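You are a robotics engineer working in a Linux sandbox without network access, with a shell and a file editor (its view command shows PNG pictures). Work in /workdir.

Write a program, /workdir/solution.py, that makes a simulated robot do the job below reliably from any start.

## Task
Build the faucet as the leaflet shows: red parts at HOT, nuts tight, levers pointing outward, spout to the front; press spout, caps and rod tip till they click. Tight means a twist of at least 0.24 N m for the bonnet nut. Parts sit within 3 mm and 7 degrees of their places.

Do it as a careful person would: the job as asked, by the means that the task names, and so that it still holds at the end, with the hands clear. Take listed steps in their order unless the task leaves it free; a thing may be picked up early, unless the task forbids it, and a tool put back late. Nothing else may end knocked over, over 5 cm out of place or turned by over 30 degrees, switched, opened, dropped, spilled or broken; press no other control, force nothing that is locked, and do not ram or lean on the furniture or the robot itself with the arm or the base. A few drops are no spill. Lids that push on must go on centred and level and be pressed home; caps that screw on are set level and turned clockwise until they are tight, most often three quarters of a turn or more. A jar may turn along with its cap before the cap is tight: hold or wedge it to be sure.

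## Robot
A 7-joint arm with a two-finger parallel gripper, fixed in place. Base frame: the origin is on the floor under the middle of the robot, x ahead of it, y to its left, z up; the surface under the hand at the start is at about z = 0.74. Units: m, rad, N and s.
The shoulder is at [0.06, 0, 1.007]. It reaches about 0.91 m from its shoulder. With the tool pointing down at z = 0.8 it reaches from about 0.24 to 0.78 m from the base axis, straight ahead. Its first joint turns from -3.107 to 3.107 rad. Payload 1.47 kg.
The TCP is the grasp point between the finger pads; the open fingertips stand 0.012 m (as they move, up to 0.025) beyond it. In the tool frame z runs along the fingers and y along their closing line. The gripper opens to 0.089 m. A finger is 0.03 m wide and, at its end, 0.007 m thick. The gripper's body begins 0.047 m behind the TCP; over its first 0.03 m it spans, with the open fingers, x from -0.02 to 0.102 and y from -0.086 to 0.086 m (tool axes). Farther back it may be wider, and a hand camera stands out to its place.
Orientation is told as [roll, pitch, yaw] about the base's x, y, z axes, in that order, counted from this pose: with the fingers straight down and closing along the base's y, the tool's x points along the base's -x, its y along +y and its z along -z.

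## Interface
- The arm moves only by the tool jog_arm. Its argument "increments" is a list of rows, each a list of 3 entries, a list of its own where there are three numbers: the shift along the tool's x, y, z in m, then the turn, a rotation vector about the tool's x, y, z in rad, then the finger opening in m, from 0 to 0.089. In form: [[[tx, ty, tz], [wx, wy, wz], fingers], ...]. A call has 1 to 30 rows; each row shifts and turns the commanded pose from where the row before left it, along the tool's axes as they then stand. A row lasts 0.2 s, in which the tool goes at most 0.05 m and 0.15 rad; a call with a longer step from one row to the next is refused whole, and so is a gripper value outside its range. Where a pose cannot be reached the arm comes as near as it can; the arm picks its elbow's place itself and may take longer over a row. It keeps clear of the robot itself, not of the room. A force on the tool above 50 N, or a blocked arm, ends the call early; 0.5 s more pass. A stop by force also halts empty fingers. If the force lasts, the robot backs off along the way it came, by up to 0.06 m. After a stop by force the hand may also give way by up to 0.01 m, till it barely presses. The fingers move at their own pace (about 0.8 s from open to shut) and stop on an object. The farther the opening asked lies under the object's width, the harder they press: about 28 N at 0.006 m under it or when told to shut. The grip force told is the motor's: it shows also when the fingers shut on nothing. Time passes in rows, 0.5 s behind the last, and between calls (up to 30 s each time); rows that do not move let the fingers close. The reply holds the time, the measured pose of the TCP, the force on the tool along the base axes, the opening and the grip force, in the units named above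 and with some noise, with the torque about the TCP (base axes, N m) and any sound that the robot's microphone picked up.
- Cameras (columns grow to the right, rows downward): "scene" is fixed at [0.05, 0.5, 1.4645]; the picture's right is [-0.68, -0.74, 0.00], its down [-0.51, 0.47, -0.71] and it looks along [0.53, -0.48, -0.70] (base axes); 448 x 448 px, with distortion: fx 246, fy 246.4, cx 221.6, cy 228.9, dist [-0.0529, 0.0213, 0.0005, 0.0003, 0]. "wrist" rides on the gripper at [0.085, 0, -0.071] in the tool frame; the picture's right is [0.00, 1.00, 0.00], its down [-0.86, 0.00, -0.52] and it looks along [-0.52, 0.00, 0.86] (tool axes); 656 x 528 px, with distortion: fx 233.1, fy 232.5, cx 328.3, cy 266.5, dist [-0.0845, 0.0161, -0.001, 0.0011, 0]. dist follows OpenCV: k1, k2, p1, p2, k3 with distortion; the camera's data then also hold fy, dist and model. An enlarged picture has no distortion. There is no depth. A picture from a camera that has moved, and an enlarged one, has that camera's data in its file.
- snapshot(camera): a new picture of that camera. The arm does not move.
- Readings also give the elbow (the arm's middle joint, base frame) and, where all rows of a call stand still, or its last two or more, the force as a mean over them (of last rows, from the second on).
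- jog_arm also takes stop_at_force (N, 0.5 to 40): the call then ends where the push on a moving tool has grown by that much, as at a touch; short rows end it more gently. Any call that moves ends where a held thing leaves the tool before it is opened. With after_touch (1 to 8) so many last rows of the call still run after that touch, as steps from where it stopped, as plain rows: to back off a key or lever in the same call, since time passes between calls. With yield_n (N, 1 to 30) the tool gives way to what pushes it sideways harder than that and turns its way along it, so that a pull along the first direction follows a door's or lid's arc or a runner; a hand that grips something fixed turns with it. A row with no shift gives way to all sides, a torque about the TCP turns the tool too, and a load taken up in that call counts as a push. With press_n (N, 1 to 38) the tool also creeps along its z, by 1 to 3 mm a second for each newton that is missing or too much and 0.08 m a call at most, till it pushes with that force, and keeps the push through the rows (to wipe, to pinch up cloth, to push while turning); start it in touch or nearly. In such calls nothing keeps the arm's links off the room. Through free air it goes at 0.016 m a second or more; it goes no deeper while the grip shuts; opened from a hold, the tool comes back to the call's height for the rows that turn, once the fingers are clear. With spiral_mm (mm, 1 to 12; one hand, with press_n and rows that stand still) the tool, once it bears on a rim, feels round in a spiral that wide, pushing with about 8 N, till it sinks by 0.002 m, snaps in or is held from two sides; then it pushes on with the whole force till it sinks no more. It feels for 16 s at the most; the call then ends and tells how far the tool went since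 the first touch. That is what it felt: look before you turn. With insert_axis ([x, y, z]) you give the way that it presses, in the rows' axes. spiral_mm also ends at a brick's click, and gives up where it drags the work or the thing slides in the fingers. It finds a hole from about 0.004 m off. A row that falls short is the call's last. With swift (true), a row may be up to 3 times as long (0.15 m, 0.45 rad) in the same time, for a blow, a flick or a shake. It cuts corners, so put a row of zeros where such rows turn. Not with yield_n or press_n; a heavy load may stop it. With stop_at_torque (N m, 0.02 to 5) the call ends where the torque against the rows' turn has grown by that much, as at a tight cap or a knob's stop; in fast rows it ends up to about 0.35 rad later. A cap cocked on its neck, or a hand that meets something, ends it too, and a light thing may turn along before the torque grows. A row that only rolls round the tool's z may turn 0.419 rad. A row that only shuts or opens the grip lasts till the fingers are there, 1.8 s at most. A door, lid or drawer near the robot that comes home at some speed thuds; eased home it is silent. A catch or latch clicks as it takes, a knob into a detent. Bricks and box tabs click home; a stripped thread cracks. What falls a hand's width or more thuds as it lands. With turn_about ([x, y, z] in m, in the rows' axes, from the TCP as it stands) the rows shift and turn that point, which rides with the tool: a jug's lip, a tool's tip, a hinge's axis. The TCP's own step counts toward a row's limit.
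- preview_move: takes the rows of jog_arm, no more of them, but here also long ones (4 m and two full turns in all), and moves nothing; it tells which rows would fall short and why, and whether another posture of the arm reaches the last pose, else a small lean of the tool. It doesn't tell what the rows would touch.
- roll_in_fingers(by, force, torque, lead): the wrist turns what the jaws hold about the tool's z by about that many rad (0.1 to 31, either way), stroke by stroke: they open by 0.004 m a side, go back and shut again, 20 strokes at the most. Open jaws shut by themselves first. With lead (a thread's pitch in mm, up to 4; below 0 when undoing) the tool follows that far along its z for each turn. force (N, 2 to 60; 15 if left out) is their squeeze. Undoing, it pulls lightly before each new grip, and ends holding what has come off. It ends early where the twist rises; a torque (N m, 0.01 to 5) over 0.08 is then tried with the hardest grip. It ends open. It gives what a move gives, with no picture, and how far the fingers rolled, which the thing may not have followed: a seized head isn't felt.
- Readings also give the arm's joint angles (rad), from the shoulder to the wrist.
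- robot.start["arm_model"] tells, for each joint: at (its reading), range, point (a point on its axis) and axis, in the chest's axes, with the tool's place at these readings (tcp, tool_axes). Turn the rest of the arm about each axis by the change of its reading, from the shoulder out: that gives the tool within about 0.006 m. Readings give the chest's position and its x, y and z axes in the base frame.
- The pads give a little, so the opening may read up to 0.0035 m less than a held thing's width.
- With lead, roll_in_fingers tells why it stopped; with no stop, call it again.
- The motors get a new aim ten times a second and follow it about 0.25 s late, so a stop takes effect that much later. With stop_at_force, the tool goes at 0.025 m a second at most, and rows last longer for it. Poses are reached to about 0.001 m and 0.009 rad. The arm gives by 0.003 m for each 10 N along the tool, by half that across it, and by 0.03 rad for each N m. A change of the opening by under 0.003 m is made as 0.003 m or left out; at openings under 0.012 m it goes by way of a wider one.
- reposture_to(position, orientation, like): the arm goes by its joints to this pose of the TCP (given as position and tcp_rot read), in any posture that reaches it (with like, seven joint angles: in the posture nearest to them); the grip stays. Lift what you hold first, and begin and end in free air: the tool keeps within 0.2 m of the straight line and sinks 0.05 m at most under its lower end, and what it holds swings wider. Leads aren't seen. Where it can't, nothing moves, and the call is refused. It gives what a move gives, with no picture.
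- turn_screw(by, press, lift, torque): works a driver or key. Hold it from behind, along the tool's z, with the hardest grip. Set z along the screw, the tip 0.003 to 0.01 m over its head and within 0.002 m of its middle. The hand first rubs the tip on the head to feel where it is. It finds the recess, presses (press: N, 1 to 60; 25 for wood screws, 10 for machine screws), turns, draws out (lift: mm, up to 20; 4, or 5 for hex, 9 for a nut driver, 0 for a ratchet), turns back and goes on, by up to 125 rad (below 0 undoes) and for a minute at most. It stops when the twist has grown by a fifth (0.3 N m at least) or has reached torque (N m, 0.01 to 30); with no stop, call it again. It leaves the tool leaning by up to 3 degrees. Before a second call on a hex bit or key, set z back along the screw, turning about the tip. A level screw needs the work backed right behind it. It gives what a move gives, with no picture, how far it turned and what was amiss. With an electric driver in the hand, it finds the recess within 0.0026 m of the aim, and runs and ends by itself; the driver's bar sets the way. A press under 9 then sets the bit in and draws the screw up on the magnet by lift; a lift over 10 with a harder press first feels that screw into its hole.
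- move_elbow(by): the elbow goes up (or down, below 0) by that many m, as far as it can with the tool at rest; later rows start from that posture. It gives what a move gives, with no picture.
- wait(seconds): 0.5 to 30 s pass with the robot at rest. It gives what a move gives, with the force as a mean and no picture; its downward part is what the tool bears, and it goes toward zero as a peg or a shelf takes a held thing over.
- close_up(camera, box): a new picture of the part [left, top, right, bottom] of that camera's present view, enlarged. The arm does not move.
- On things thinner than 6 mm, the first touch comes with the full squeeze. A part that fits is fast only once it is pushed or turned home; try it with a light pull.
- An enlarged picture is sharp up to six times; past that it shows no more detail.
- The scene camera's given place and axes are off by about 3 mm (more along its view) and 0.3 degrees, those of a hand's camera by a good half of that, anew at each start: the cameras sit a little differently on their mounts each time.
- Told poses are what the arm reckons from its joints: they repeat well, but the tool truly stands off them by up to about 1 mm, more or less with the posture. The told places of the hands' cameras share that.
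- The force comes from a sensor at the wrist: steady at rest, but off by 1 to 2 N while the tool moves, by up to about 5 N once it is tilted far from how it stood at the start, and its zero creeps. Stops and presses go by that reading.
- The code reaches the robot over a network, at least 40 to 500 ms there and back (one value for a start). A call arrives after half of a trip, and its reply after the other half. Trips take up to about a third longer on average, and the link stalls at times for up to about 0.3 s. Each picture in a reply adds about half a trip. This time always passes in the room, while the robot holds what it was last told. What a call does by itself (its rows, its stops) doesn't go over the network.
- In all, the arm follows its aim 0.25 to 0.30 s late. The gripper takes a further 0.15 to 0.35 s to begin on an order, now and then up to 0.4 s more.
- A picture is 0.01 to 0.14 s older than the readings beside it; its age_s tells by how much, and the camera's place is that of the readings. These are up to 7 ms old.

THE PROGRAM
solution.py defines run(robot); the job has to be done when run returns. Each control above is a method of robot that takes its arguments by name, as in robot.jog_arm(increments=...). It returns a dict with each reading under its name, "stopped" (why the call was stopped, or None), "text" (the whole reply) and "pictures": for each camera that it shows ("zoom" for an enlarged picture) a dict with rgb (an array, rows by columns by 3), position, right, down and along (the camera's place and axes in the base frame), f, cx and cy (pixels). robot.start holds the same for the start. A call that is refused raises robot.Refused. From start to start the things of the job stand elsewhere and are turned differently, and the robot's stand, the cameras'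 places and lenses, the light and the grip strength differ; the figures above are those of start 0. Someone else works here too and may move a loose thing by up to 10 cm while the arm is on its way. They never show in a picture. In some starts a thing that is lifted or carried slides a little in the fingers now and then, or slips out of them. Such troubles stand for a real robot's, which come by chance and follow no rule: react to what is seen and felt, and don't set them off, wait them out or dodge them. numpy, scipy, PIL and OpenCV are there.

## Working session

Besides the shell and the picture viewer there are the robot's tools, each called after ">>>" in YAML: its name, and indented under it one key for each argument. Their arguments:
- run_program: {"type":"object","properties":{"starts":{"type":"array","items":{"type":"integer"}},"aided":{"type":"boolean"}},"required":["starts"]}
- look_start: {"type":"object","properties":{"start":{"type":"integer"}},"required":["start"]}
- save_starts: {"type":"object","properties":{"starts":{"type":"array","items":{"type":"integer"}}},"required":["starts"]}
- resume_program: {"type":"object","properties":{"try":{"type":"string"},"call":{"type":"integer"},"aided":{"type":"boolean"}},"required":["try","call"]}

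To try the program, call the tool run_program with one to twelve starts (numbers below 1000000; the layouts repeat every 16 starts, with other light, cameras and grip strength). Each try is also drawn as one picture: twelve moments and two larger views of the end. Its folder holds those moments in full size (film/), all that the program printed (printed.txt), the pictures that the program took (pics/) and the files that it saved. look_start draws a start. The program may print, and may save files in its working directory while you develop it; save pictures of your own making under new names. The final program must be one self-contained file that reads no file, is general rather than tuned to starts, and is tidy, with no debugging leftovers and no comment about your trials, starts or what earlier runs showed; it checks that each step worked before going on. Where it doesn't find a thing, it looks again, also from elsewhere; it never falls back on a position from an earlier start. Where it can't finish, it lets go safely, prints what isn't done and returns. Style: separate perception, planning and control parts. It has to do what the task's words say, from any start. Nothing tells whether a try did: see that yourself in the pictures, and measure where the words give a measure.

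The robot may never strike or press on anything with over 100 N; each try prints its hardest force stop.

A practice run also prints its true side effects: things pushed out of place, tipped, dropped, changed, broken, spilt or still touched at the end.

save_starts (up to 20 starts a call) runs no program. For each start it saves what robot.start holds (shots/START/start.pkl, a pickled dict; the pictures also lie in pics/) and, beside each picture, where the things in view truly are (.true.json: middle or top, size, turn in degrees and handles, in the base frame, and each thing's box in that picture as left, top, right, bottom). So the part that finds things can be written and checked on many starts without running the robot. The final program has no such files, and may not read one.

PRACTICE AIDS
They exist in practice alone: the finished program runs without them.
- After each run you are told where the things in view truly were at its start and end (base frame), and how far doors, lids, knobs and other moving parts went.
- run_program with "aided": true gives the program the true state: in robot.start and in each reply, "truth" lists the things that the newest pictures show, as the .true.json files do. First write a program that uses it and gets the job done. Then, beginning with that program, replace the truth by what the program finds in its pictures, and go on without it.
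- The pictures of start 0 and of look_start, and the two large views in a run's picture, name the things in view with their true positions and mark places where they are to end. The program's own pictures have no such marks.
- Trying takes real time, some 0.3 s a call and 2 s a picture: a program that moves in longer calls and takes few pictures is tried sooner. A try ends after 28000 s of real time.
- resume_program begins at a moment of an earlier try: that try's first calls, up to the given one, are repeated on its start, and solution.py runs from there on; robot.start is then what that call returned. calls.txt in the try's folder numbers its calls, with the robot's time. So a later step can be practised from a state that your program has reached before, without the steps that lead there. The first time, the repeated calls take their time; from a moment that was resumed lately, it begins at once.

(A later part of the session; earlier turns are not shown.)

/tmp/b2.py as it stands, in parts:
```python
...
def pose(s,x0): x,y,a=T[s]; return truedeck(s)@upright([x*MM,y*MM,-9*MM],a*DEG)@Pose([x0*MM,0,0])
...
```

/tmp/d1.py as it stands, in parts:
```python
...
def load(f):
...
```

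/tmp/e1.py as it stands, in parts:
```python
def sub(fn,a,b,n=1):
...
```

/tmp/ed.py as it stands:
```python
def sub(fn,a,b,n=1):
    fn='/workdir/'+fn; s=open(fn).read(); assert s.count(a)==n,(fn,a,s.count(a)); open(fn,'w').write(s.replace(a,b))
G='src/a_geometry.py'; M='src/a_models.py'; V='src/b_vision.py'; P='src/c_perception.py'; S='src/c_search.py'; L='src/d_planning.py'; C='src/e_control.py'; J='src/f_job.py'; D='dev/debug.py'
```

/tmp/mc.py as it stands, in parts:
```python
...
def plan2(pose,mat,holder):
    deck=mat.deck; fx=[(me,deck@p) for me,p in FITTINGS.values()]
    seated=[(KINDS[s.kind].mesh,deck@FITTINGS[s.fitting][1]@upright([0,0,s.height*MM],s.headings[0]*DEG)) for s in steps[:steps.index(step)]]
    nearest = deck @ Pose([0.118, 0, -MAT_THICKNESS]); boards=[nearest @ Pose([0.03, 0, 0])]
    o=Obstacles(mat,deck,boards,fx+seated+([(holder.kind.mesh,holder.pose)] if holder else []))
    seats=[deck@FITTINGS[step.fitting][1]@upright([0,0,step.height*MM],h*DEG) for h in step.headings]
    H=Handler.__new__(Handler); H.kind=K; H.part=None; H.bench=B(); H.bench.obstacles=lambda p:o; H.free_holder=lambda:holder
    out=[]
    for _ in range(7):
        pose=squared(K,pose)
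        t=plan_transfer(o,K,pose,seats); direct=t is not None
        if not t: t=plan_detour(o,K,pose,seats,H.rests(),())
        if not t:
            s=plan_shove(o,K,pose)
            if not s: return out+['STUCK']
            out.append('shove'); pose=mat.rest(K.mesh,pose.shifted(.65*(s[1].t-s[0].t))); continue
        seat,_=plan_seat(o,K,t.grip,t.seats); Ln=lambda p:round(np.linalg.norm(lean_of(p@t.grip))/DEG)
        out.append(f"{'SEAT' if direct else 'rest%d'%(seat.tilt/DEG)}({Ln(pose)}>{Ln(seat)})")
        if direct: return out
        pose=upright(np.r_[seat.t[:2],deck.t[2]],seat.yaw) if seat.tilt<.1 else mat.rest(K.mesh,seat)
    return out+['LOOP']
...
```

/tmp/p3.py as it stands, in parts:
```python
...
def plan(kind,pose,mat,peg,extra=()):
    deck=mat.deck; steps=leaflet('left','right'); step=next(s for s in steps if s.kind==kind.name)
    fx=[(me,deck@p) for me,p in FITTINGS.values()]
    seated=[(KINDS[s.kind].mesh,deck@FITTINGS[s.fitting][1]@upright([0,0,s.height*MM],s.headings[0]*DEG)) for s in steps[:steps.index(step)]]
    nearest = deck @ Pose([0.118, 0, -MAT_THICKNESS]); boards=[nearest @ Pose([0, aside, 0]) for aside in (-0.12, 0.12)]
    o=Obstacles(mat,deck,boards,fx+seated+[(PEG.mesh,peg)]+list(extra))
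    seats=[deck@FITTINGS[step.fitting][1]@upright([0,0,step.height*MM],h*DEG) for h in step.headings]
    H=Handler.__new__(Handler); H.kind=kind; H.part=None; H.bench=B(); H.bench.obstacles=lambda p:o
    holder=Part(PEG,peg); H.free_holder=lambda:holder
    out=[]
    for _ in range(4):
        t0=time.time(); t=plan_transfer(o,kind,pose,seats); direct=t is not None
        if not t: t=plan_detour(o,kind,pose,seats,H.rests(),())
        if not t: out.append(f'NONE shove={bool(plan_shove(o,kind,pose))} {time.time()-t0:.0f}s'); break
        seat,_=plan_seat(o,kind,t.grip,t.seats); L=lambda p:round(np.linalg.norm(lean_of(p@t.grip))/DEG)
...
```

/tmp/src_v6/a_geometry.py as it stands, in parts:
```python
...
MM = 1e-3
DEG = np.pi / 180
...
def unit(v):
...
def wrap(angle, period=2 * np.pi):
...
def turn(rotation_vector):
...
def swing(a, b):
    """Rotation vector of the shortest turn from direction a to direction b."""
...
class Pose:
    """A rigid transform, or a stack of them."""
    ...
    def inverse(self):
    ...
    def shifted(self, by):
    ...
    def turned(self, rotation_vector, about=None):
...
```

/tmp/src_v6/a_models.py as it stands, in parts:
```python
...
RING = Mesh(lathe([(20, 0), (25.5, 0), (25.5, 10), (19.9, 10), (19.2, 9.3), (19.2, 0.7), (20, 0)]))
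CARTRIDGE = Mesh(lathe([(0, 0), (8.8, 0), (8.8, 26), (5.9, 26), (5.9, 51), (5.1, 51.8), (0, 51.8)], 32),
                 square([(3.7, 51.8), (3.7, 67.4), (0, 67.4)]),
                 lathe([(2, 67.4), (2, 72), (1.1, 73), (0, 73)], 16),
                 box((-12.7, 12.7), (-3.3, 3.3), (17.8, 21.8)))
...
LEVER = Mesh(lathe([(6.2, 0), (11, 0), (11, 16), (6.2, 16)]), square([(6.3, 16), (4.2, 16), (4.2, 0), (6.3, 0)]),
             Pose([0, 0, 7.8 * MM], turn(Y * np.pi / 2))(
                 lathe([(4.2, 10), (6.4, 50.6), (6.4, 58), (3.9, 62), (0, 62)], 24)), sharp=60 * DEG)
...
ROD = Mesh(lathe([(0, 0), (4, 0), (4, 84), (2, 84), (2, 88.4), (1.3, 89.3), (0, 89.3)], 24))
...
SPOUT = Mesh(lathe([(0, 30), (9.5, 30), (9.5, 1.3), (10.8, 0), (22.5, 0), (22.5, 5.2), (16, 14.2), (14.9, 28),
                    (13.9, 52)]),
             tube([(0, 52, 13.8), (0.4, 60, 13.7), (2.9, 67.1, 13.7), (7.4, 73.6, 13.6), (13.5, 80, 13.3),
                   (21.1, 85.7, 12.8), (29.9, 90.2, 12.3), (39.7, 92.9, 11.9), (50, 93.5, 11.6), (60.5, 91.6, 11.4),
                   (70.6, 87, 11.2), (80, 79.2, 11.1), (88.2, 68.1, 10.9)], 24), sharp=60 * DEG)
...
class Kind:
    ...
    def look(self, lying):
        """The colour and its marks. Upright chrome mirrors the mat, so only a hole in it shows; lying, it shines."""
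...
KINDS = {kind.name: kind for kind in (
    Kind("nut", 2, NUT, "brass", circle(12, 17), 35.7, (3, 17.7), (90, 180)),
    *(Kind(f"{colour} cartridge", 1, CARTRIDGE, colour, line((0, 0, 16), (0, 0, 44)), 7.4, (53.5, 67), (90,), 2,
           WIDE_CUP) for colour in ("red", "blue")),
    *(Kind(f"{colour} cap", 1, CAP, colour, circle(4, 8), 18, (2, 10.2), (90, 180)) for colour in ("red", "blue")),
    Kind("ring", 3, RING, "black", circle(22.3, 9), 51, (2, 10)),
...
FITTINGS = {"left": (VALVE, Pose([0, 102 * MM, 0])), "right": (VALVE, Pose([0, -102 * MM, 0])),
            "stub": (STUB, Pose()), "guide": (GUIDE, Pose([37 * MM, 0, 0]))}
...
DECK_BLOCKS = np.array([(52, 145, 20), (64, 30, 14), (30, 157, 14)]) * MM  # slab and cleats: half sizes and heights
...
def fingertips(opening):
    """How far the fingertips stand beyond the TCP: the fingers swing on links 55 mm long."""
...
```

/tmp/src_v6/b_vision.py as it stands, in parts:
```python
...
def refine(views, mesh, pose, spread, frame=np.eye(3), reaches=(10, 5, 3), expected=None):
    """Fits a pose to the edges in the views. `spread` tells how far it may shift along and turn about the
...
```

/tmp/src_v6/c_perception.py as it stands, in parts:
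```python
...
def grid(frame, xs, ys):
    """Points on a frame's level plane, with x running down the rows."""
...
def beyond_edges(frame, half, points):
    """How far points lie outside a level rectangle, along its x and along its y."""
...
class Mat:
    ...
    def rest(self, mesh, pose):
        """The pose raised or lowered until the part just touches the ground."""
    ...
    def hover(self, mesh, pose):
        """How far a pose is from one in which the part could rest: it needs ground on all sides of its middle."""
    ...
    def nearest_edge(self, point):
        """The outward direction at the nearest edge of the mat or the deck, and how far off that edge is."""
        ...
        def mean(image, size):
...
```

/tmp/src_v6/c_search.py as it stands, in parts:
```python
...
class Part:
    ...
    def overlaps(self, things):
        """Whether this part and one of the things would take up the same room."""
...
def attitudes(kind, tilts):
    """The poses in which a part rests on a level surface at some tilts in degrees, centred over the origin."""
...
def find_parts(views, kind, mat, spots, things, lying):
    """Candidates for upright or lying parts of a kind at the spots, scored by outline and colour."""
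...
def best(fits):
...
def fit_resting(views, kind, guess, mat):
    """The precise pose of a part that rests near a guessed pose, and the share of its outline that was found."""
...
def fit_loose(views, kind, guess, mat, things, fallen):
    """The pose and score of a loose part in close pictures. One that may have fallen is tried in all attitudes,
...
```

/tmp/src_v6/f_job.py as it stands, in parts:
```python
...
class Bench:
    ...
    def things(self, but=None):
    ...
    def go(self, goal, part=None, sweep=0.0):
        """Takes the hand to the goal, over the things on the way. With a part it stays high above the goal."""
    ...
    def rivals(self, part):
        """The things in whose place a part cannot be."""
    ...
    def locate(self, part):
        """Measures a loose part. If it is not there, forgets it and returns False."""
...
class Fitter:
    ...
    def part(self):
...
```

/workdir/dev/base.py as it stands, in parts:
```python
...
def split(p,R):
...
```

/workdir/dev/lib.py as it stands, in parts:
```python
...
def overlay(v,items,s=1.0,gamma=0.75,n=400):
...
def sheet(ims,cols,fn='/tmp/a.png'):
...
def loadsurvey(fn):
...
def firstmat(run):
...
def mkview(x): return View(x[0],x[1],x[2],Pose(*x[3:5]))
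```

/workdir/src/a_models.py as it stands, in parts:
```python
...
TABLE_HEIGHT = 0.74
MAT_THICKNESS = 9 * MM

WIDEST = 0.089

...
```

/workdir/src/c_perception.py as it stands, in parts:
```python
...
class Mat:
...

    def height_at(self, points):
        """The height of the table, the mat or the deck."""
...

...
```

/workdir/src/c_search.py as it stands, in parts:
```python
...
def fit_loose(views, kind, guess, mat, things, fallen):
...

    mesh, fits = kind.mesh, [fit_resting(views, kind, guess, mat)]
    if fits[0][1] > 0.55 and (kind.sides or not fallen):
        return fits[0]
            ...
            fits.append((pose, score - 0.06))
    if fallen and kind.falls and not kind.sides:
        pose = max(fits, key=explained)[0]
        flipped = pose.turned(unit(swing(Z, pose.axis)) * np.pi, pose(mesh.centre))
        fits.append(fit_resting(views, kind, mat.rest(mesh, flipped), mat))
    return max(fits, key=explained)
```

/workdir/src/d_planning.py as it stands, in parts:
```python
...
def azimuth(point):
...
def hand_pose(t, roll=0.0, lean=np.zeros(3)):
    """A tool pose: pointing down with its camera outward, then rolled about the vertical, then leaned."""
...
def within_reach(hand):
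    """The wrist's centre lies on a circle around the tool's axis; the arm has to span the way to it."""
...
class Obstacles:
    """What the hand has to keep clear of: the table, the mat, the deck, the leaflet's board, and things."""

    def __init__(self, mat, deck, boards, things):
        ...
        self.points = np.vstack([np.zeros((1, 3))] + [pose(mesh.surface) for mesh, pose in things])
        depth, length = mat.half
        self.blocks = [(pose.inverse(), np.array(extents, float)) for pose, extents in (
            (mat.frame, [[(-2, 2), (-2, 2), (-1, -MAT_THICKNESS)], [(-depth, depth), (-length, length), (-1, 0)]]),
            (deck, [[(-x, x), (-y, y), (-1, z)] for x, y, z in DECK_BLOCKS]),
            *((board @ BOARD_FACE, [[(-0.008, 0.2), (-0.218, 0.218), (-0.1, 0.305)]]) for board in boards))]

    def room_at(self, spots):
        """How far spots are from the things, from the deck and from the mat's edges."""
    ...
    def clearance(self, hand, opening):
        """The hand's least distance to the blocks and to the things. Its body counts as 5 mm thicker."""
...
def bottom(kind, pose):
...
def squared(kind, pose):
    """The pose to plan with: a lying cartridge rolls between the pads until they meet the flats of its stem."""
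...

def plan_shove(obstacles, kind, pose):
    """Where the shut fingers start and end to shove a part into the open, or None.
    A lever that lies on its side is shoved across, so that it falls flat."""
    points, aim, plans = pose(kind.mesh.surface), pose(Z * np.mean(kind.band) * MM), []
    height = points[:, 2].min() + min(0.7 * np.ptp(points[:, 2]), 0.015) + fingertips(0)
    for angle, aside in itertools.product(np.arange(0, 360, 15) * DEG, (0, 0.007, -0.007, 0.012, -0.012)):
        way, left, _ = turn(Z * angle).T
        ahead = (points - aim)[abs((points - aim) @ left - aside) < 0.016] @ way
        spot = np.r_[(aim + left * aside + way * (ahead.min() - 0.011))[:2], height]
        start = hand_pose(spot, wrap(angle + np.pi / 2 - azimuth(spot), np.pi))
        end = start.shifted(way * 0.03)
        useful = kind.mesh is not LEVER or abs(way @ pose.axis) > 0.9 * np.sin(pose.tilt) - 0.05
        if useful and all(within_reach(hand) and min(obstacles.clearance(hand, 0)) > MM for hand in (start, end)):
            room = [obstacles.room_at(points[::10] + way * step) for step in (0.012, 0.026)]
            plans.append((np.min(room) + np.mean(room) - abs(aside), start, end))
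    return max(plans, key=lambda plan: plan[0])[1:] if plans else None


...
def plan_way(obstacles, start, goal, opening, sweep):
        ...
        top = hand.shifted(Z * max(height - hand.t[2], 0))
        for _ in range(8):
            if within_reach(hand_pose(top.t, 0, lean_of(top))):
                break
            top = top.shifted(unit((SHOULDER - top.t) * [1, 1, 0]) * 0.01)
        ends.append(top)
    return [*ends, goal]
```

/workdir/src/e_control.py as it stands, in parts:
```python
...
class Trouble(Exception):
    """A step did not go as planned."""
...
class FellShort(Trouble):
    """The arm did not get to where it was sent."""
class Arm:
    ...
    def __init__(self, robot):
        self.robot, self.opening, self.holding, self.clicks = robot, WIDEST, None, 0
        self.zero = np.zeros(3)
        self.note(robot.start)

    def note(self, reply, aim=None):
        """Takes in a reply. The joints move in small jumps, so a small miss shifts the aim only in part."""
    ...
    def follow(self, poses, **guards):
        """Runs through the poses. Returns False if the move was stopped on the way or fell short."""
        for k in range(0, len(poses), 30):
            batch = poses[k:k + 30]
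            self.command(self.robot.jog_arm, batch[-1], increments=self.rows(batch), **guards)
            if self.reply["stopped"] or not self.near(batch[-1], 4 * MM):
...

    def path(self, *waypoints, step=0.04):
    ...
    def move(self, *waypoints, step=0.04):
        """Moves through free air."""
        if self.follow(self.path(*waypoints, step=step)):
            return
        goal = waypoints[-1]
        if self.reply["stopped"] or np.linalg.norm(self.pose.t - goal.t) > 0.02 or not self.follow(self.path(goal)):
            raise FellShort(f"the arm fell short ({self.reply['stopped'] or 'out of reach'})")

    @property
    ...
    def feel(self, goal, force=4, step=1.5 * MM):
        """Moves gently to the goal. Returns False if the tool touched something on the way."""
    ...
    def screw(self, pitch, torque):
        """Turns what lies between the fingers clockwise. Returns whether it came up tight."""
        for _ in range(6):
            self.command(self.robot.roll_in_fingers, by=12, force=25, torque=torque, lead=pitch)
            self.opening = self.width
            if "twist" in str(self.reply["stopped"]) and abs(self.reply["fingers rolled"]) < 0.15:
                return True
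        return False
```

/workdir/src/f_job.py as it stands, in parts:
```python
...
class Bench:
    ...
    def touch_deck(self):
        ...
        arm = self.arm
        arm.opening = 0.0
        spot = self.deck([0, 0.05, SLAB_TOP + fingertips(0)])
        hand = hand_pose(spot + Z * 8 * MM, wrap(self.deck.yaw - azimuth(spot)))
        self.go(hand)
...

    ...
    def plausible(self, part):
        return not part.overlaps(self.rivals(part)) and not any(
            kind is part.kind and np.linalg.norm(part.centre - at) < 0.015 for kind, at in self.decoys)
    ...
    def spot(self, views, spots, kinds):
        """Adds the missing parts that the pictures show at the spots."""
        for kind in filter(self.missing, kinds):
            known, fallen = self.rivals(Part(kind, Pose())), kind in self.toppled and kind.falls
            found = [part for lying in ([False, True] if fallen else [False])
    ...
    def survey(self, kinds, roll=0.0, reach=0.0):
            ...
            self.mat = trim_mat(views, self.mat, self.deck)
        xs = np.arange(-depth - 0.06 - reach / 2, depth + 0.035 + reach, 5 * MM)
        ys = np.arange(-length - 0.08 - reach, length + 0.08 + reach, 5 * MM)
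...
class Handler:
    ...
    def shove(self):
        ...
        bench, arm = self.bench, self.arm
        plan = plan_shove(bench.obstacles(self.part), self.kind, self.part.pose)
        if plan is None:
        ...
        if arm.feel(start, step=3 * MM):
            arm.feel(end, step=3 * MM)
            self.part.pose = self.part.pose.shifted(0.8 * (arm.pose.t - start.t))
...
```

View /workdir/runs/035_start42/o010_locate_ring.jpg

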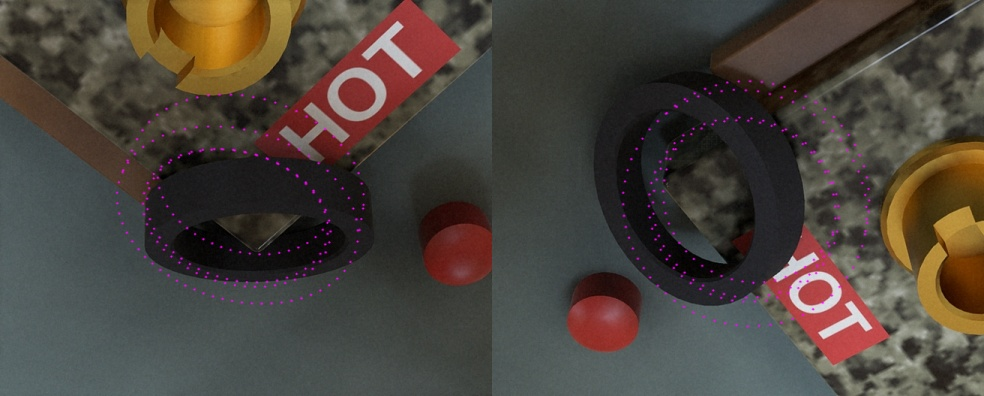

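```bash
cd /workdir; grep -h "locate .*cartridge\|locate rod\|locate lever" runs/0[23]*/log.txt | grep "err" | sed 's/.*locate \([a-z ]*\) s=\([0-9.]*\).* tilt \([0-9.]*\) yaw [-0-9]* err.* tilt \([0-9]*\) yaw.*/\1 \4/' | sort | uniq -c | awk '$NF>10'
cat /tmp/ed.py - > /tmp/e1.py <<'EOF'
sub(P,'''    def nearest_edge(self, point):
        """The outward direction at the nearest edge of the mat or the deck, and how far off that edge is."""
        frame, half = min((self.frame, self.half), (self.deck, DECK_BLOCKS[0, :2]),
                          key=lambda top: abs(beyond_edges(*top, point).max()))
        beyond = beyond_edges(frame, half, point)
        outward = frame.R[:, beyond.argmax()]
        return outward * np.sign((point - frame.t) @ outward), abs(beyond.max())
''','''    def slopes(self, point, reach):
        """The outward directions at the edges and corners of the mat and the deck within reach of a point."""
        found = []
        for frame, half in ((self.frame, self.half), (self.deck, DECK_BLOCKS[0, :2])):
            beyond, signs = beyond_edges(frame, half, point), np.sign(frame.inverse()(point))
            edges = [frame.R[:, k] * signs[k] for k in (0, 1) if beyond[k] > -reach and beyond.max() < reach]
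            found += edges + [unit(sum(edges))] if len(edges) == 2 else edges
        return found
''')
sub(S,'''    outward, distance = mat.nearest_edge(pose(mesh.centre))
    tilts = np.array([0, 6, 12, 17, 23, 31, 41] if distance < min(mesh.radius, 0.04) + 8 * MM else [0]) * DEG
    return [mat.rest(mesh, pose.turned(np.cross(Z, outward) * tilt, pivot)) for tilt in tilts]
''','''    slopes = mat.slopes(pose(mesh.centre), min(mesh.radius, 0.04) + 8 * MM)
    tips = [np.cross(Z, outward) * tilt * DEG for outward in slopes for tilt in (6, 12, 17, 23, 31, 41)]
    return [mat.rest(mesh, pose.turned(tip, pivot)) for tip in (Z * 0, *tips)]
''')
EOF
python3 /tmp/e1.py
cat > /tmp/t2.py <<'EOF'
exec(open('/workdir/dev/lib.py').read())
run='/workdir/runs/035_start42'; mat=firstmat(run); K=KINDS['ring']; fx=[(me,mat.deck@p) for me,p in FITTINGS.values()]
for f in ('o010','o015','o017','o025','o026'):
    d=pickle.load(open(f'{run}/{f}_locate.pkl','rb')); 
    if d['kind']!='ring': continue
    vs=[mkview(v) for v in d['views']]; t0=time.time()
    p,s=fit_loose(vs,K,Pose(*d['guess']),mat,fx,True)
    T=min((t for t in d['truth'] if 'ring' in t['name']),key=lambda t:np.linalg.norm(p(RING.centre)-t['centre']))
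    print(f,round(s,2),((p(RING.centre)-T['centre'])/MM).round(1),round(p.tilt/DEG),T['tilt'],f'{time.time()-t0:.0f}s')
vs,deck,_=loadsurvey(run+'/o007_survey.pkl'); depth,length=mat.half
sp=grid(mat.frame,np.arange(-depth-.06,depth+.035,5*MM),np.arange(-length-.08,length+.08,5*MM)).reshape(-1,3); t0=time.time()
for p in find_parts(vs,K,mat,sp,fx,False)[:6]: print(round(p.score,2),(deck.inverse()(p.centre)/MM).round(),round(p.pose.tilt/DEG))
print(time.time()-t0)
EOF
python3 /tmp/t2.py
```

```text
     12 blue cartridge 123
      2 lever 178
      5 red cartridge 102
      2 red cartridge 103
      8 red cartridge 50
      5 red cartridge 90
      8 rod 90
o010 0.7 [ 0.2 -0.6 -0.1] 36 36 1s
o015 0.7 [ 0.3 -0.6 -0.3] 36 36 1s
o017 0.7 [ 0.7 -1.  -0.6] 36 36 1s
o025 0.68 [ 0.2 -0.9 -0.3] 36 36 1s
o026 0.72 [ 0.3 -0.5 -0.3] 36 36 1s
0.89 [-171. -114.    5.] 1
0.76 [-47. 139.  19.] 37
0.76 [-47. 139.  19.] 37
0.76 [-99. 323.   5.] 1
0.76 [-99. 323.   5.] 1
0.59 [-46. 138.  20.] 33
2.93584942817688
```

```bash
cd /workdir; grep "locate .*cartridge" runs/0[23]*/log.txt | grep "tilt \(90\|50\) yaw" | cut -c1-190; grep -h "cartridge" runs/035_start*/log.txt | grep "tilt \(8\|9\|10\)[0-9] yaw" | cut -c1-170 | head -20
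```

```text
runs/035_start32/log.txt:[158|321]   locate red cartridge s=0.56 at [ 603.5 -126.4  758.2] moved [ 0.6 -1.8 -0.6] tilt 90.0 yaw 74 err [ 0.5 -0.1  0.1] tilt 90 yaw 81.0
runs/035_start32/log.txt:[166|338]   locate red cartridge s=0.68 at [ 603.5 -126.4  757.8] moved [ 0.   0.  -0.4] tilt 90.1 yaw 58 err [ 0.6 -0.  -0.2] tilt 90 yaw 81.0
runs/035_start32/log.txt:[192|385]   locate red cartridge s=0.69 at [408.9  -5.2 757.9] moved [-1.3 -0.   0.5] tilt 89.3 yaw 173 err [0.4 0.3 0.4] tilt 90 yaw 179.0
runs/035_start36/log.txt:[158|331]   locate red cartridge s=0.65 at [382.7 349.9 777.6] moved [0.6 0.6 0.7] tilt 89.6 yaw 44 err [-0.4  0.  -0.2] tilt 90 yaw 17.0
runs/035_start36/log.txt:[166|347]   locate red cartridge s=0.61 at [382.1 349.9 777.6] moved [-0.5  0.1 -0. ] tilt 89.7 yaw 45 err [-0.9  0.1 -0.2] tilt 90 yaw 17.0
runs/035_start36/log.txt:[227|484]   locate red cartridge s=0.29 at [319.  399.5 777.6] moved [ 9.5 -9.9 -1. ] tilt 89.0 yaw -161 err [  0.9 -27.  -19.8] tilt 50 yaw 126.0
runs/035_start36/log.txt:[243|530]   locate red cartridge s=0.29 at [257.5 466.1 781.3] moved [ 19.5 -18.2   3.7] tilt 89.3 yaw 111 err [ -9.7 -12.7 -16.3] tilt 50 yaw 126.0
runs/035_start36/log.txt:[247|546]   locate red cartridge s=0.30 at [257.  466.3 781.2] moved [ -1.5 -11.   -6. ] tilt 90.3 yaw 105 err [-10.3 -12.6 -17. ] tilt 50 yaw 126.0
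runs/035_start36/log.txt:[275|625]   locate red cartridge s=0.32 at [265.5 456.3 780.1] moved [-5.6  4.3  3.4] tilt 87.6 yaw 105 err [ -1.2 -21.9 -16.4] tilt 50 yaw 126.0
runs/035_start36/log.txt:[279|643]   locate red cartridge s=0.28 at [299.3 466.8 770.1] moved [30.4 23.2 29.6] tilt 5.5 yaw 43 err [ 3.8 11.3  8.4] tilt 50 yaw 126.0
runs/035_start36/log.txt:[299|699]   locate red cartridge s=0.35 at [274.5 433.2 775.3] moved [13.1  9.9 17.1] tilt 48.7 yaw 126 err [0.1 0.3 1.4] tilt 50 yaw 126.0
runs/035_start36/log.txt:[303|721]   locate red cartridge s=0.52 at [273.5 433.2 775.7] moved [ 1.1 22.8 21.1] tilt 50.1 yaw 122 err [ 0.3 -0.   1.1] tilt 50 yaw 126.0
runs/035_start36/log.txt:[307|739]   locate red cartridge s=0.58 at [273.5 433.3 775.4] moved [-0.   0.  -0.2] tilt 49.9 yaw 121 err [0.2 0.  0.9] tilt 50 yaw 126.0
[158|321]   locate red cartridge s=0.56 at [ 603.5 -126.4  758.2] moved [ 0.6 -1.8 -0.6] tilt 90.0 yaw 74 err [ 0.5 -0.1  0.1] tilt 90 yaw 81.0
[166|338]   locate red cartridge s=0.68 at [ 603.5 -126.4  757.8] moved [ 0.   0.  -0.4] tilt 90.1 yaw 58 err [ 0.6 -0.  -0.2] tilt 90 yaw 81.0
[172|352]   take cartridge s=0.72 d(tool)=[-0.1  0.  -0.1] err [ 0.4 -0.1 -0.2] tilt 90 yaw 81.0
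[181|369]   in_hand cartridge s=0.67 d(tool)=[-0.3  0.4 -1.3] r=[ 0.2  0.  -0.2] err [1.  0.5 0.6] tilt 92 yaw 179.0
[192|385]   locate red cartridge s=0.69 at [408.9  -5.2 757.9] moved [-1.3 -0.   0.5] tilt 89.3 yaw 173 err [0.4 0.3 0.4] tilt 90 yaw 179.0
[194|391]   take cartridge s=0.77 d(tool)=[ 1.  -0.6 -0.7] err [-0.2  1.5  0.4] tilt 90 yaw 179.0
[209|429]   locate red cartridge s=0.49 at [418.  385.7 785.5] moved [-2.   7.4  1.7] tilt 101.4 yaw 22 err [ 0.6 -0.7  0.3] tilt 103 yaw 105.0
[221|466]   locate red cartridge s=0.53 at [418.8 385.9 787.4] moved [0.1 0.2 0.8] tilt 103.1 yaw 11 err [ 0.7 -0.5  1.2] tilt 103 yaw 105.0
[227|508]   take cartridge s=0.61 d(tool)=[ 0.3 -0.3  0. ] err [ 0.4 -0.3  1.2] tilt 103 yaw 105.0
[237|526]   in_hand cartridge s=0.55 d(tool)=[ 0.1 -0.2  1.1] r=[ 0.  -0.9 -0.3] err [-0.6 -0.4  0.6] tilt 90 yaw -65.0
[248|541]   locate red cartridge s=0.44 at [566.6 240.7 765.8] moved [-2.4 -1.8  0.9] tilt 100.4 yaw -31 err [-0.  -1.3  0.2] tilt 102 yaw 28.0
[262|578]   locate red cartridge s=0.47 at [566.7 240.4 766.1] moved [-23.5   6.5  -0.9] tilt 101.3 yaw -30 err [ 0.  -1.3 -0. ] tilt 102 yaw 28.0
[278|618]   locate red cartridge s=0.47 at [567.  240.5 766.6] moved [-22.7   6.5   0.3] tilt 101.3 yaw -31 err [ 0.3 -1.2  0.4] tilt 102 yaw 28.0
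[293|658]   locate red cartridge s=0.46 at [566.7 240.4 766.4] moved [-23.3   5.9  -0.1] tilt 101.4 yaw -31 err [ 0.  -1.4  0.2] tilt 102 yaw 28.0
[308|699]   locate red cartridge s=0.51 at [566.9 240.3 766.4] moved [-23.2   6.3  -0.4] tilt 101.5 yaw -62 err [ 0.3 -1.3  0.1] tilt 102 yaw 28.0
[314|720]   take cartridge s=0.53 d(tool)=[-0.1 -1.8 -0.2] err [-0.8  0.2  0.1] tilt 102 yaw 28.0
[158|331]   locate red cartridge s=0.65 at [382.7 349.9 777.6] moved [0.6 0.6 0.7] tilt 89.6 yaw 44 err [-0.4  0.  -0.2] tilt 90 yaw 17.0
[166|347]   locate red cartridge s=0.61 at [382.1 349.9 777.6] moved [-0.5  0.1 -0. ] tilt 89.7 yaw 45 err [-0.9  0.1 -0.2] tilt 90 yaw 17.0
[168|352]   take cartridge s=0.63 d(tool)=[-1.2 -0.7  1.2] err [-0.7  1.9 -0.2] tilt 90 yaw 17.0
```

```bash
cd /workdir; cat /tmp/ed.py - > /tmp/e1.py <<'EOF'
sub(M,'''MAT_THICKNESS = 9 * MM
''','''MAT_THICKNESS = 9 * MM
TABLE_FRONT, TABLE_ENDS = 0.045, 0.26  # how far the table reaches beyond the mat; walls stand at its ends
''')
sub(P,'''    def height_at(self, points):''','''    def over_table(self, points):
        x, y, _ = self.frame.inverse()(points).T
        return (x > -self.half[0] - TABLE_FRONT) & (abs(y) < self.half[1] + TABLE_ENDS)

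    def height_at(self, points):''')
sub(L,'''the table, the mat, the deck, the leaflet's board, and things."""''','''the table, the mat, the walls, the deck, the leaflet's board, and things."""''')
sub(L,'''        depth, length = mat.half
        self.blocks''','''        (depth, length), wall = mat.half, mat.half[1] + TABLE_ENDS
        self.blocks''')
sub(L,'''(-length, length), (-1, 0)]]),
''','''(-length, length), (-1, 0)],
                         [(-2, 2), (-2, -wall), (-1, 2)], [(-2, 2), (wall, 2), (-1, 2)]]),
''')
sub(J,'''        return not part.overlaps(self.rivals(part)) and not any(''','''        return self.mat.over_table(part.centre) and not part.overlaps(self.rivals(part)) and not any(''')
sub(J,'''        """Adds the missing parts that the pictures show at the spots."""
''','''        """Adds the missing parts that the pictures show at the spots."""
        spots = spots[self.mat.over_table(spots)]
''')
sub(J,'''        xs = np.arange(-depth - 0.06 - reach / 2, depth + 0.035 + reach, 5 * MM)''','''        xs = np.arange(-depth - TABLE_FRONT, depth + 0.035 + reach, 5 * MM)''')
sub(C,'''        self.zero = np.zeros(3)
        self.note(robot.start)''','''        self.zero, self.wary = np.zeros(3), False
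        self.note(robot.start)''')
sub(C,'''        """Runs through the poses. Returns False if the move was stopped on the way or fell short."""
''','''        """Runs through the poses. Returns False if the move was stopped on the way or fell short."""
        if self.wary:
            guards.setdefault("stop_at_force", 15)
''')
sub(C,'''        """Moves through free air."""
        if self.follow(self.path(*waypoints, step=step)):
            return
        goal = waypoints[-1]
        if self.reply["stopped"] or np.linalg.norm(self.pose.t - goal.t) > 0.02 or not self.follow(self.path(goal)):
            raise FellShort(f"the arm fell short ({self.reply['stopped'] or 'out of reach'})")
''','''        """Moves through free air. If that fails, the arm is wary: it feels its way until such a move succeeds."""
        arrived, goal = self.follow(self.path(*waypoints, step=step)), waypoints[-1]
        if not arrived and not self.reply["stopped"] and np.linalg.norm(self.pose.t - goal.t) < 0.02:
            arrived = self.follow(self.path(goal))
        self.wary = not arrived
        if not arrived:
            raise FellShort(f"the arm fell short ({self.reply['stopped'] or 'out of reach'})")
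''')
sub(L,'''def plan_shove(obstacles, kind, pose):
    """Where the shut fingers start and end to shove a part into the open, or None.
    A lever that lies on its side is shoved across, so that it falls flat."""
    points, aim, plans = pose(kind.mesh.surface), pose(Z * np.mean(kind.band) * MM), []
    height = points[:, 2].min() + min(0.7 * np.ptp(points[:, 2]), 0.015) + fingertips(0)
    for angle, aside in itertools.product(np.arange(0, 360, 15) * DEG, (0, 0.007, -0.007, 0.012, -0.012)):
        way, left, _ = turn(Z * angle).T
        ahead = (points - aim)[abs((points - aim) @ left - aside) < 0.016] @ way
        spot = np.r_[(aim + left * aside + way * (ahead.min() - 0.011))[:2], height]
        start = hand_pose(spot, wrap(angle + np.pi / 2 - azimuth(spot), np.pi))
        end = start.shifted(way * 0.03)
        useful = kind.mesh is not LEVER or abs(way @ pose.axis) > 0.9 * np.sin(pose.tilt) - 0.05
        if useful and all(within_reach(hand) and min(obstacles.clearance(hand, 0)) > MM for hand in (start, end)):
            room = [obstacles.room_at(points[::10] + way * step) for step in (0.012, 0.026)]
            plans.append((np.min(room) + np.mean(room) - abs(aside), start, end))
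''','''def plan_shove(obstacles, kind, pose, shunned):
    """Where the shut fingers start and end to shove a part into the open, or None.
    A lever that lies on its side is shoved across, so that it falls flat."""
    points, aim, plans = pose(kind.mesh.surface), pose(Z * np.mean(kind.band) * MM), []
    for angle, aside in itertools.product(np.arange(0, 360, 15) * DEG, (0, 0.007, -0.007, 0.012, -0.012)):
        way, left, _ = turn(Z * angle).T
        ahead, low = points[abs((points - aim) @ left - aside) < 0.016], bottom(kind, pose)
        spot = aim + left * aside + way * (((ahead - aim) @ way).min() - 0.011)
        spot[2] = low + min(0.65 * (ahead[:, 2].max() - low), 0.015) + fingertips(0)
        start = hand_pose(spot, wrap(angle + np.pi / 2 - azimuth(spot), np.pi))
        end = start.shifted(way * 0.03)
        useful = kind.mesh is not LEVER or abs(way @ pose.axis) > 0.9 * np.sin(pose.tilt) - 0.05
        if useful and all(within_reach(hand) and min(obstacles.clearance(hand, 0)) > MM for hand in (start, end)):
            room = [obstacles.room_at(points[::10] + way * step) for step in (0.012, 0.026)]
            tried = sum(np.linalg.norm(hand.t - spot) < 0.012 for hand in shunned)
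            plans.append((np.min(room) + np.mean(room) - abs(aside) - tried, start, end))
''')
sub(J,'''        plan = plan_shove(bench.obstacles(self.part), self.kind, self.part.pose)''','''        plan = plan_shove(bench.obstacles(self.part), self.kind, self.part.pose, bench.shunned)''')
sub(J,'''        arm.opening = 0.0
        bench.go(start.shifted(Z * 0.05))''','''        arm.opening = 0.0
        bench.shunned.append(start)
        bench.go(start.shifted(Z * 0.05))''')
sub(J,'''            arm.feel(end, step=3 * MM)''','''            arm.feel(end, force=8, step=3 * MM)''')
sub(J,'''        for _ in range(6):
            if not located and not bench.locate(part):
                raise Trouble(f"the {self.kind.name} is not where it was")
            obstacles, located = bench.obstacles(part), False
''','''        for _ in range(8):
            if not located and not bench.locate(part):
                raise Trouble(f"the {self.kind.name} is not where it was")
            part.pose, obstacles, located = squared(self.kind, part.pose), bench.obstacles(part), False
''')
sub(S,'''    if fallen and kind.falls and not kind.sides:
        pose = max(fits, key=explained)[0]
        flipped = pose.turned(unit(swing(Z, pose.axis)) * np.pi, pose(mesh.centre))
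        fits.append(fit_resting(views, kind, mat.rest(mesh, flipped), mat))
    return max(fits, key=explained)
''','''    pose = max(fits, key=explained)[0]
    if fallen and kind.falls and not kind.sides:
        flipped = pose.turned(unit(swing(Z, pose.axis)) * np.pi, pose(mesh.centre))
        fits.append(fit_resting(views, kind, mat.rest(mesh, flipped), mat))
    if mesh is CARTRIDGE and pose.tilt > 0.5:
        return best(refine(views, mesh, pose.turned(pose.axis * spin * DEG), [0.001] * 3 + [0.05] * 3, reaches=(5, 3))
                    for spin in range(0, 180, 15))
    return max(fits, key=explained)
''')
sub(S,'''    if fits[0][1] > 0.55 and (kind.sides or not fallen):''','''    if fits[0][1] > 0.55 and (not fallen or kind.sides == 1 or kind.sides and fits[0][0].tilt < 0.5):''')
EOF
python3 /tmp/e1.py; sed -i 's/plan_shove(o,K,pose)/plan_shove(o,K,pose,())/' /tmp/mc.py;  sed -i 's/plan_shove(o,kind,pose)/plan_shove(o,kind,pose,())/' /tmp/p3.py
cat > /tmp/t2.py <<'EOF'
exec(open('/workdir/dev/lib.py').read())
ims=[]
for run in ('035_start33','035_start40','035_start36'):
  run='/workdir/runs/'+run; mat=firstmat(run); fx=[(me,mat.deck@p) for me,p in FITTINGS.values()]; n=0
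  for f in sorted(glob.glob(run+'/o*_locate.pkl')):
    d=pickle.load(open(f,'rb')); 
    if 'cartridge' not in d['kind'] or Pose(*d['pose']).tilt<.5: continue
    n+=1
    if n not in (1,3,7): continue
    K=KINDS[d['kind']]; vs=[mkview(v) for v in d['views']]; t0=time.time()
    p,s=fit_loose(vs,K,Pose(*d['guess']),mat,fx,True)
    T=min((t for t in d['truth'] if d['kind'] in t['name']),key=lambda t:np.linalg.norm(p(K.mesh.centre)-t['centre']))
    print(f[-28:],round(s,2),((p(K.mesh.centre)-T['centre'])/MM).round(1),round(p.tilt/DEG),T['tilt'],'spin',round(np.arctan2(*p.R[2,:2])/DEG),f'{time.time()-t0:.0f}s')
    ims+=[overlay(v,[(K.mesh,p)],.55) for v in vs]
sheet(ims,4)
EOF
python3 /tmp/t2.py
```

```text
/035_start33/o034_locate.pkl 0.56 [ 0.5 -0.7  0.3] 101 103 spin 94 7s
/035_start33/o041_locate.pkl 0.69 [-0.2 -1.2 -0.1] 101 102 spin 90 3s
/035_start33/o049_locate.pkl 0.66 [ 0.3 -1.3  0.1] 101 102 spin 90 3s
/035_start40/o028_locate.pkl 0.64 [-0.3 -0.6  0.2] 123 123 spin 31 9s
/035_start40/o034_locate.pkl 0.62 [-0.4 -0.4 -0.3] 123 123 spin 32 8s
/035_start40/o046_locate.pkl 0.62 [-0.5  0.  -0.3] 123 123 spin 31 8s
/035_start36/o037_locate.pkl 0.3 [  0.9 -24.3 -16. ] 90 50 spin -79 11s
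/035_start36/o040_locate.pkl 0.31 [-10.7 -12.3 -16.8] 89 50 spin 59 13s
```

View /tmp/a.png

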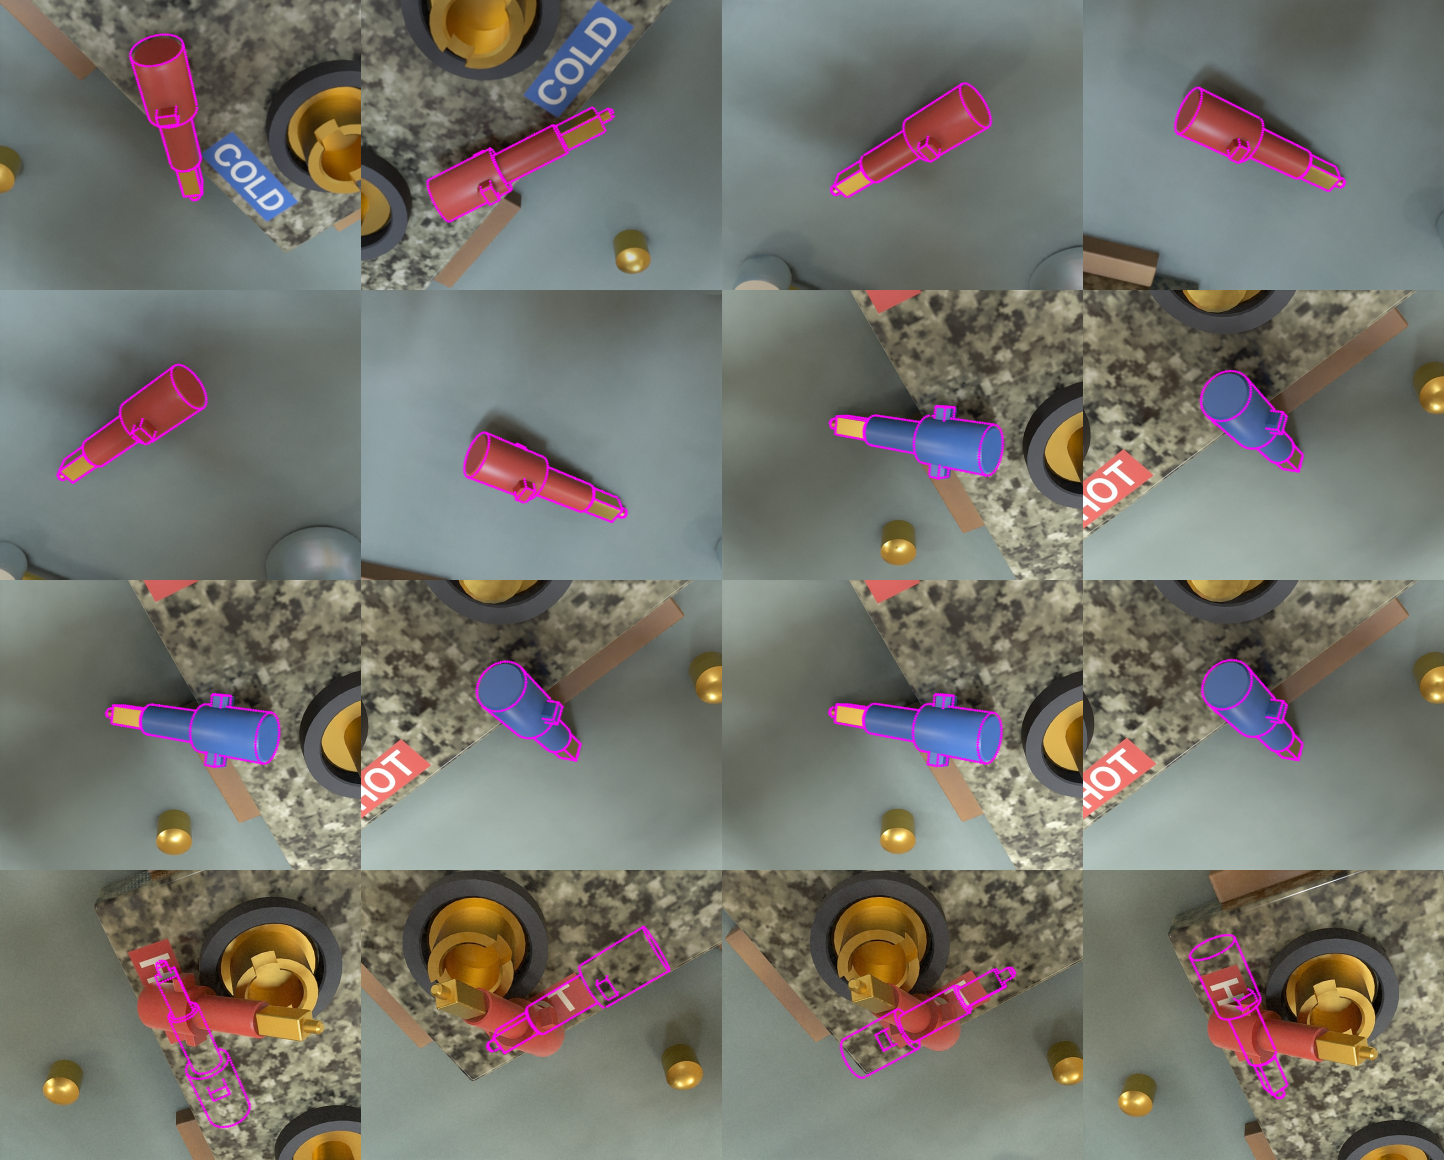

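```bash
cd /workdir; cat /tmp/ed.py - > /tmp/e1.py <<'EOF'
sub(S,'''def find_parts(views, kind, mat, spots, things, lying):
    """Candidates for upright or lying parts of a kind at the spots, scored by outline and colour."""
    colour, marks = kind.look(lying)
''','''def find_parts(views, kind, mat, spots, things, tilts):
    """Candidates for parts of a kind at the spots and at some tilts in degrees, scored by outline and colour."""
    lying, propped = any(tilts), tilts not in ((0,), kind.falls)
    colour, marks = kind.look(lying)
''')
sub(S,'attitudes(kind, kind.falls if lying else [0])','attitudes(kind, tilts)')
sub(S,'if mat.hover(mesh, pose) < (5 if lying else 3.5) * MM:','if propped or mat.hover(mesh, pose) < (5 if lying else 3.5) * MM:')
sub(S,'''things, False)[:2]''','''things, (0,))[:2]''')
sub(S,'''things, True)[:4]''','''things, kind.falls)[:4]''')
sub(S,'''        for start in {round(start.tilt, 1): start for start in starts}.values():
''','''        propped = [part.pose for part in find_parts(coarse, kind, mat, spots, things, (35, 55, 125, 145))[:3]]
        for start in [*{round(start.tilt, 1): start for start in starts}.values(), *propped]:
''')
sub(J,'''            found = [part for lying in ([False, True] if fallen else [False])
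                     for part in find_parts(views, kind, self.mat, spots, known, lying)]''','''            found = [part for tilts in ([(0,), kind.falls] if fallen else [(0,)])
                     for part in find_parts(views, kind, self.mat, spots, known, tilts)]''')
EOF
python3 /tmp/e1.py; sed -i 's/if n not in (1,3,7): continue/if n not in ((1,2,3,4,5,6) if "36" in run else (1,)): continue/' /tmp/t2.py; python3 /tmp/t2.py
```

```text
/035_start33/o034_locate.pkl 0.56 [ 0.5 -0.7  0.3] 101 103 spin 94 13s
/035_start40/o028_locate.pkl 0.64 [-0.3 -0.6  0.2] 123 123 spin 31 17s
/035_start36/o037_locate.pkl 0.68 [-0.1  0.   0.5] 50 50 spin -14 25s
/035_start36/o039_locate.pkl 0.67 [ 0.4 -0.2  0.6] 50 50 spin -13 28s
/035_start36/o040_locate.pkl 0.68 [0.2 0.4 0.9] 50 50 spin -14 28s
/035_start36/o043_locate.pkl 0.68 [ 0.3 -0.1  0.6] 50 50 spin -14 24s
/035_start36/o047_locate.pkl 0.67 [ 0.1 -0.1  0.7] 50 50 spin -14 33s
/035_start36/o048_locate.pkl 0.65 [0.3 0.  1.1] 50 50 spin -13 26s
```

```bash
cd /workdir; cat > /tmp/t3.py <<'EOF'
exec(open('/workdir/dev/lib.py').read())
half=int(sys.argv[1]); jobs=[]; seen=set()
for run in sorted(glob.glob('/workdir/runs/035_start*'))+sorted(glob.glob('/workdir/runs/031_start2[02]')):
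  nf=0
  for f in sorted(glob.glob(run+'/o*_locate.pkl')):
    d=pickle.load(open(f,'rb'))
    if d['kind'] not in KINDS or not d['truth']: continue
    K=KINDS[d['kind']]; p=Pose(*d['pose']); key={'rod':'lift rod'}.get(d['kind'],d['kind'].split()[-1])
    T=[t for t in d['truth'] if key in t['name'] and (key not in('cap','cartridge') or d['kind'].split()[0] in t['name'])]
    g=Pose(*d['guess'])(K.mesh.centre)
    T=min(T,key=lambda t:np.linalg.norm(g-t['centre'])) if T else None
    true=T is not None and np.linalg.norm(g-T['centre'])<.03
    if true:
        k=(run,d['kind'],tuple(np.round(np.array(T['centre'])/.01)))
        if k in seen or (T['tilt']<8 and K.mesh in (SPOUT,ROD)) or (K.mesh is SPOUT and sum(x[1]=='spout' and x[0]==run for x in seen)>1): continue
        seen.add(k)
    else:
        nf+=1
        if nf%9!=1: continue
    jobs.append((run,f,true,T))
mats={}
for run,f,true,T in jobs[half::2]:
    if run not in mats: mats={run:firstmat(run)}
    mat=mats[run]; fx=[(me,mat.deck@p) for me,p in FITTINGS.values()]
    d=pickle.load(open(f,'rb')); K=KINDS[d['kind']]; vs=[mkview(v) for v in d['views']]; t0=time.time()
    p,s=fit_loose(vs,K,Pose(*d['guess']),mat,fx,True)
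    print(f[-27:-11],d['kind'],'TRUE' if true else 'false',round(s,2),((p(K.mesh.centre)-T['centre'])/MM).round(1) if true else '',round(p.tilt/DEG),T['tilt'] if true else '',f'{time.time()-t0:.0f}s',flush=True)
EOF
(timeout 570 python3 /tmp/t3.py 0 > /tmp/r0.txt 2>&1 & timeout 570 python3 /tmp/t3.py 1 > /tmp/r1.txt 2>&1; wait); cat /tmp/r0.txt /tmp/r1.txt | sort -k3,3 -k2,2
```

```text
031_start20/o040 bell TRUE 0.79 [0.2 1.1 0.9] 0 0 8s
031_start20/o053 bell TRUE 0.71 [-0.4  0.1  0.6] 0 0 17s
031_start20/o057 bell TRUE 0.71 [-0.2  0.2  0.4] 0 0 7s
031_start22/o003 bell TRUE 0.73 [-0.3 -0.3  1. ] 0 0 6s
031_start22/o045 bell TRUE 0.72 [-0.6  0.4  0.8] 0 0 17s
035_start32/o024 bell TRUE 0.73 [-0.   0.   0.7] 0 0 17s
035_start32/o062 bell TRUE 0.76 [-0.   0.   0.7] 0 0 4s
035_start33/o003 bell TRUE 0.66 [0.7 0.2 1.1] 0 0 13s
035_start33/o004 bell TRUE 0.75 [-0.6 -0.9  1.3] 18 18 10s
035_start34/o038 bell TRUE 0.72 [ 0.3 -0.5  0.3] 0 0 3s
035_start34/o063 bell TRUE 0.78 [-0.2  0.1 -1. ] 16 16 12s
035_start35/o003 bell TRUE 0.46 [ 0.7 -0.2  1.8] 2 0 14s
035_start35/o048 bell TRUE 0.76 [ 0.3 -0.6 -0.5] 21 21 16s
035_start35/o066 bell TRUE 0.74 [-0.1 -0.1  0.2] 0 0 24s
035_start36/o003 bell TRUE 0.69 [0.3 0.1 1.8] 0 0 7s
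035_start36/o078 bell TRUE 0.61 [-0.1  0.7  1. ] 0 0 16s
035_start40/o053 bell TRUE 0.78 [0.4 0.1 0.2] 0 0 11s
035_start42/o003 bell TRUE 0.63 [ 0.7 -0.4  1.4] 1 0 9s
035_start47/o004 bell TRUE 0.64 [ 0.4 -0.4  0.8] 0 0 10s
035_start47/o050 bell TRUE 0.7 [-0.1  0.5  0.6] 14 14 22s
035_start47/o055 bell TRUE 0.64 [ 0.4  0.3 -0. ] 0 0 15s
035_start42/o010 ring TRUE 0.7 [ 0.2 -0.6 -0.1] 36 36 2s
031_start20/o093 rod TRUE 0.62 [-1.2 -0.3 -0.9] 91 90 6s
031_start20/o108 spout TRUE 0.71 [-2.1  3.6  0.1] 96 96 1s
031_start22/o002 spout TRUE 0.75 [-1.5 -3.5 -0.4] 96 96 0s
031_start22/o091 spout TRUE 0.69 [-3.   3.3  0.5] 98 98 0s
035_start34/o109 spout TRUE 0.74 [ 2.2  2.7 -0.9] 98 98 1s
035_start34/o118 spout TRUE 0.66 [ 1.2  3.3 -0.3] 94 94 9s
035_start47/o119 spout TRUE 0.73 [3.9 1.8 0.3] 96 96 1s
035_start35/o116 tip TRUE 0.53 [1.  1.2 1.8] 179 180 5s
035_start34/o090 blue cap TRUE 0.53 [-1.1  0.3  0.5] 0 0 9s
035_start40/o028 blue cartridge TRUE 0.64 [-0.3 -0.6  0.2] 123 123 22s
035_start33/o034 red cartridge TRUE 0.56 [ 0.5 -0.7  0.3] 101 103 12s
035_start33/o041 red cartridge TRUE 0.69 [-0.2 -1.2 -0.1] 101 102 6s
035_start36/o037 red cartridge TRUE 0.68 [-0.1  0.   0.5] 50 50 32s
035_start36/o039 red cartridge false 0.67  50  33s
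035_start33/o086 bell false 0.36  90  8s
035_start33/o097 bell false 0.39  109  5s
035_start33/o108 bell false 0.35  128  6s
035_start33/o118 bell false 0.37  99  23s
035_start33/o135 bell false 0.39  86  10s
035_start33/o145 bell false 0.34  116  8s
035_start33/o159 bell false 0.35  78  8s
035_start33/o170 bell false 0.44  90  8s
035_start33/o188 bell false 0.43  89  8s
035_start33/o201 bell false 0.44  117  9s
035_start35/o053 bell false 0.38  70  6s
035_start47/o051 bell false 0.39  96  27s
031_start20/o092 rod false 0.54  88  12s
035_start35/o127 tip false 0.3  118  10s
035_start35/o139 tip false 0.26  4  2s
035_start35/o151 tip false 0.28  25  1s
035_start35/o161 tip false 0.35  84  1s
035_start35/o172 tip false 0.27  68  1s
035_start35/o183 tip false 0.25  88  1s
035_start35/o194 tip false 0.33  117  9s
035_start35/o205 tip false 0.19  87  1s
035_start35/o215 tip false 0.22  92  1s
035_start35/o226 tip false 0.17  88  1s
035_start35/o238 tip false 0.25  80  1s
035_start35/o248 tip false 0.35  118  11s
035_start35/o259 tip false 0.28  84  6s
035_start35/o269 tip false 0.37  80  11s
035_start35/o280 tip false 0.26  94  1s
```

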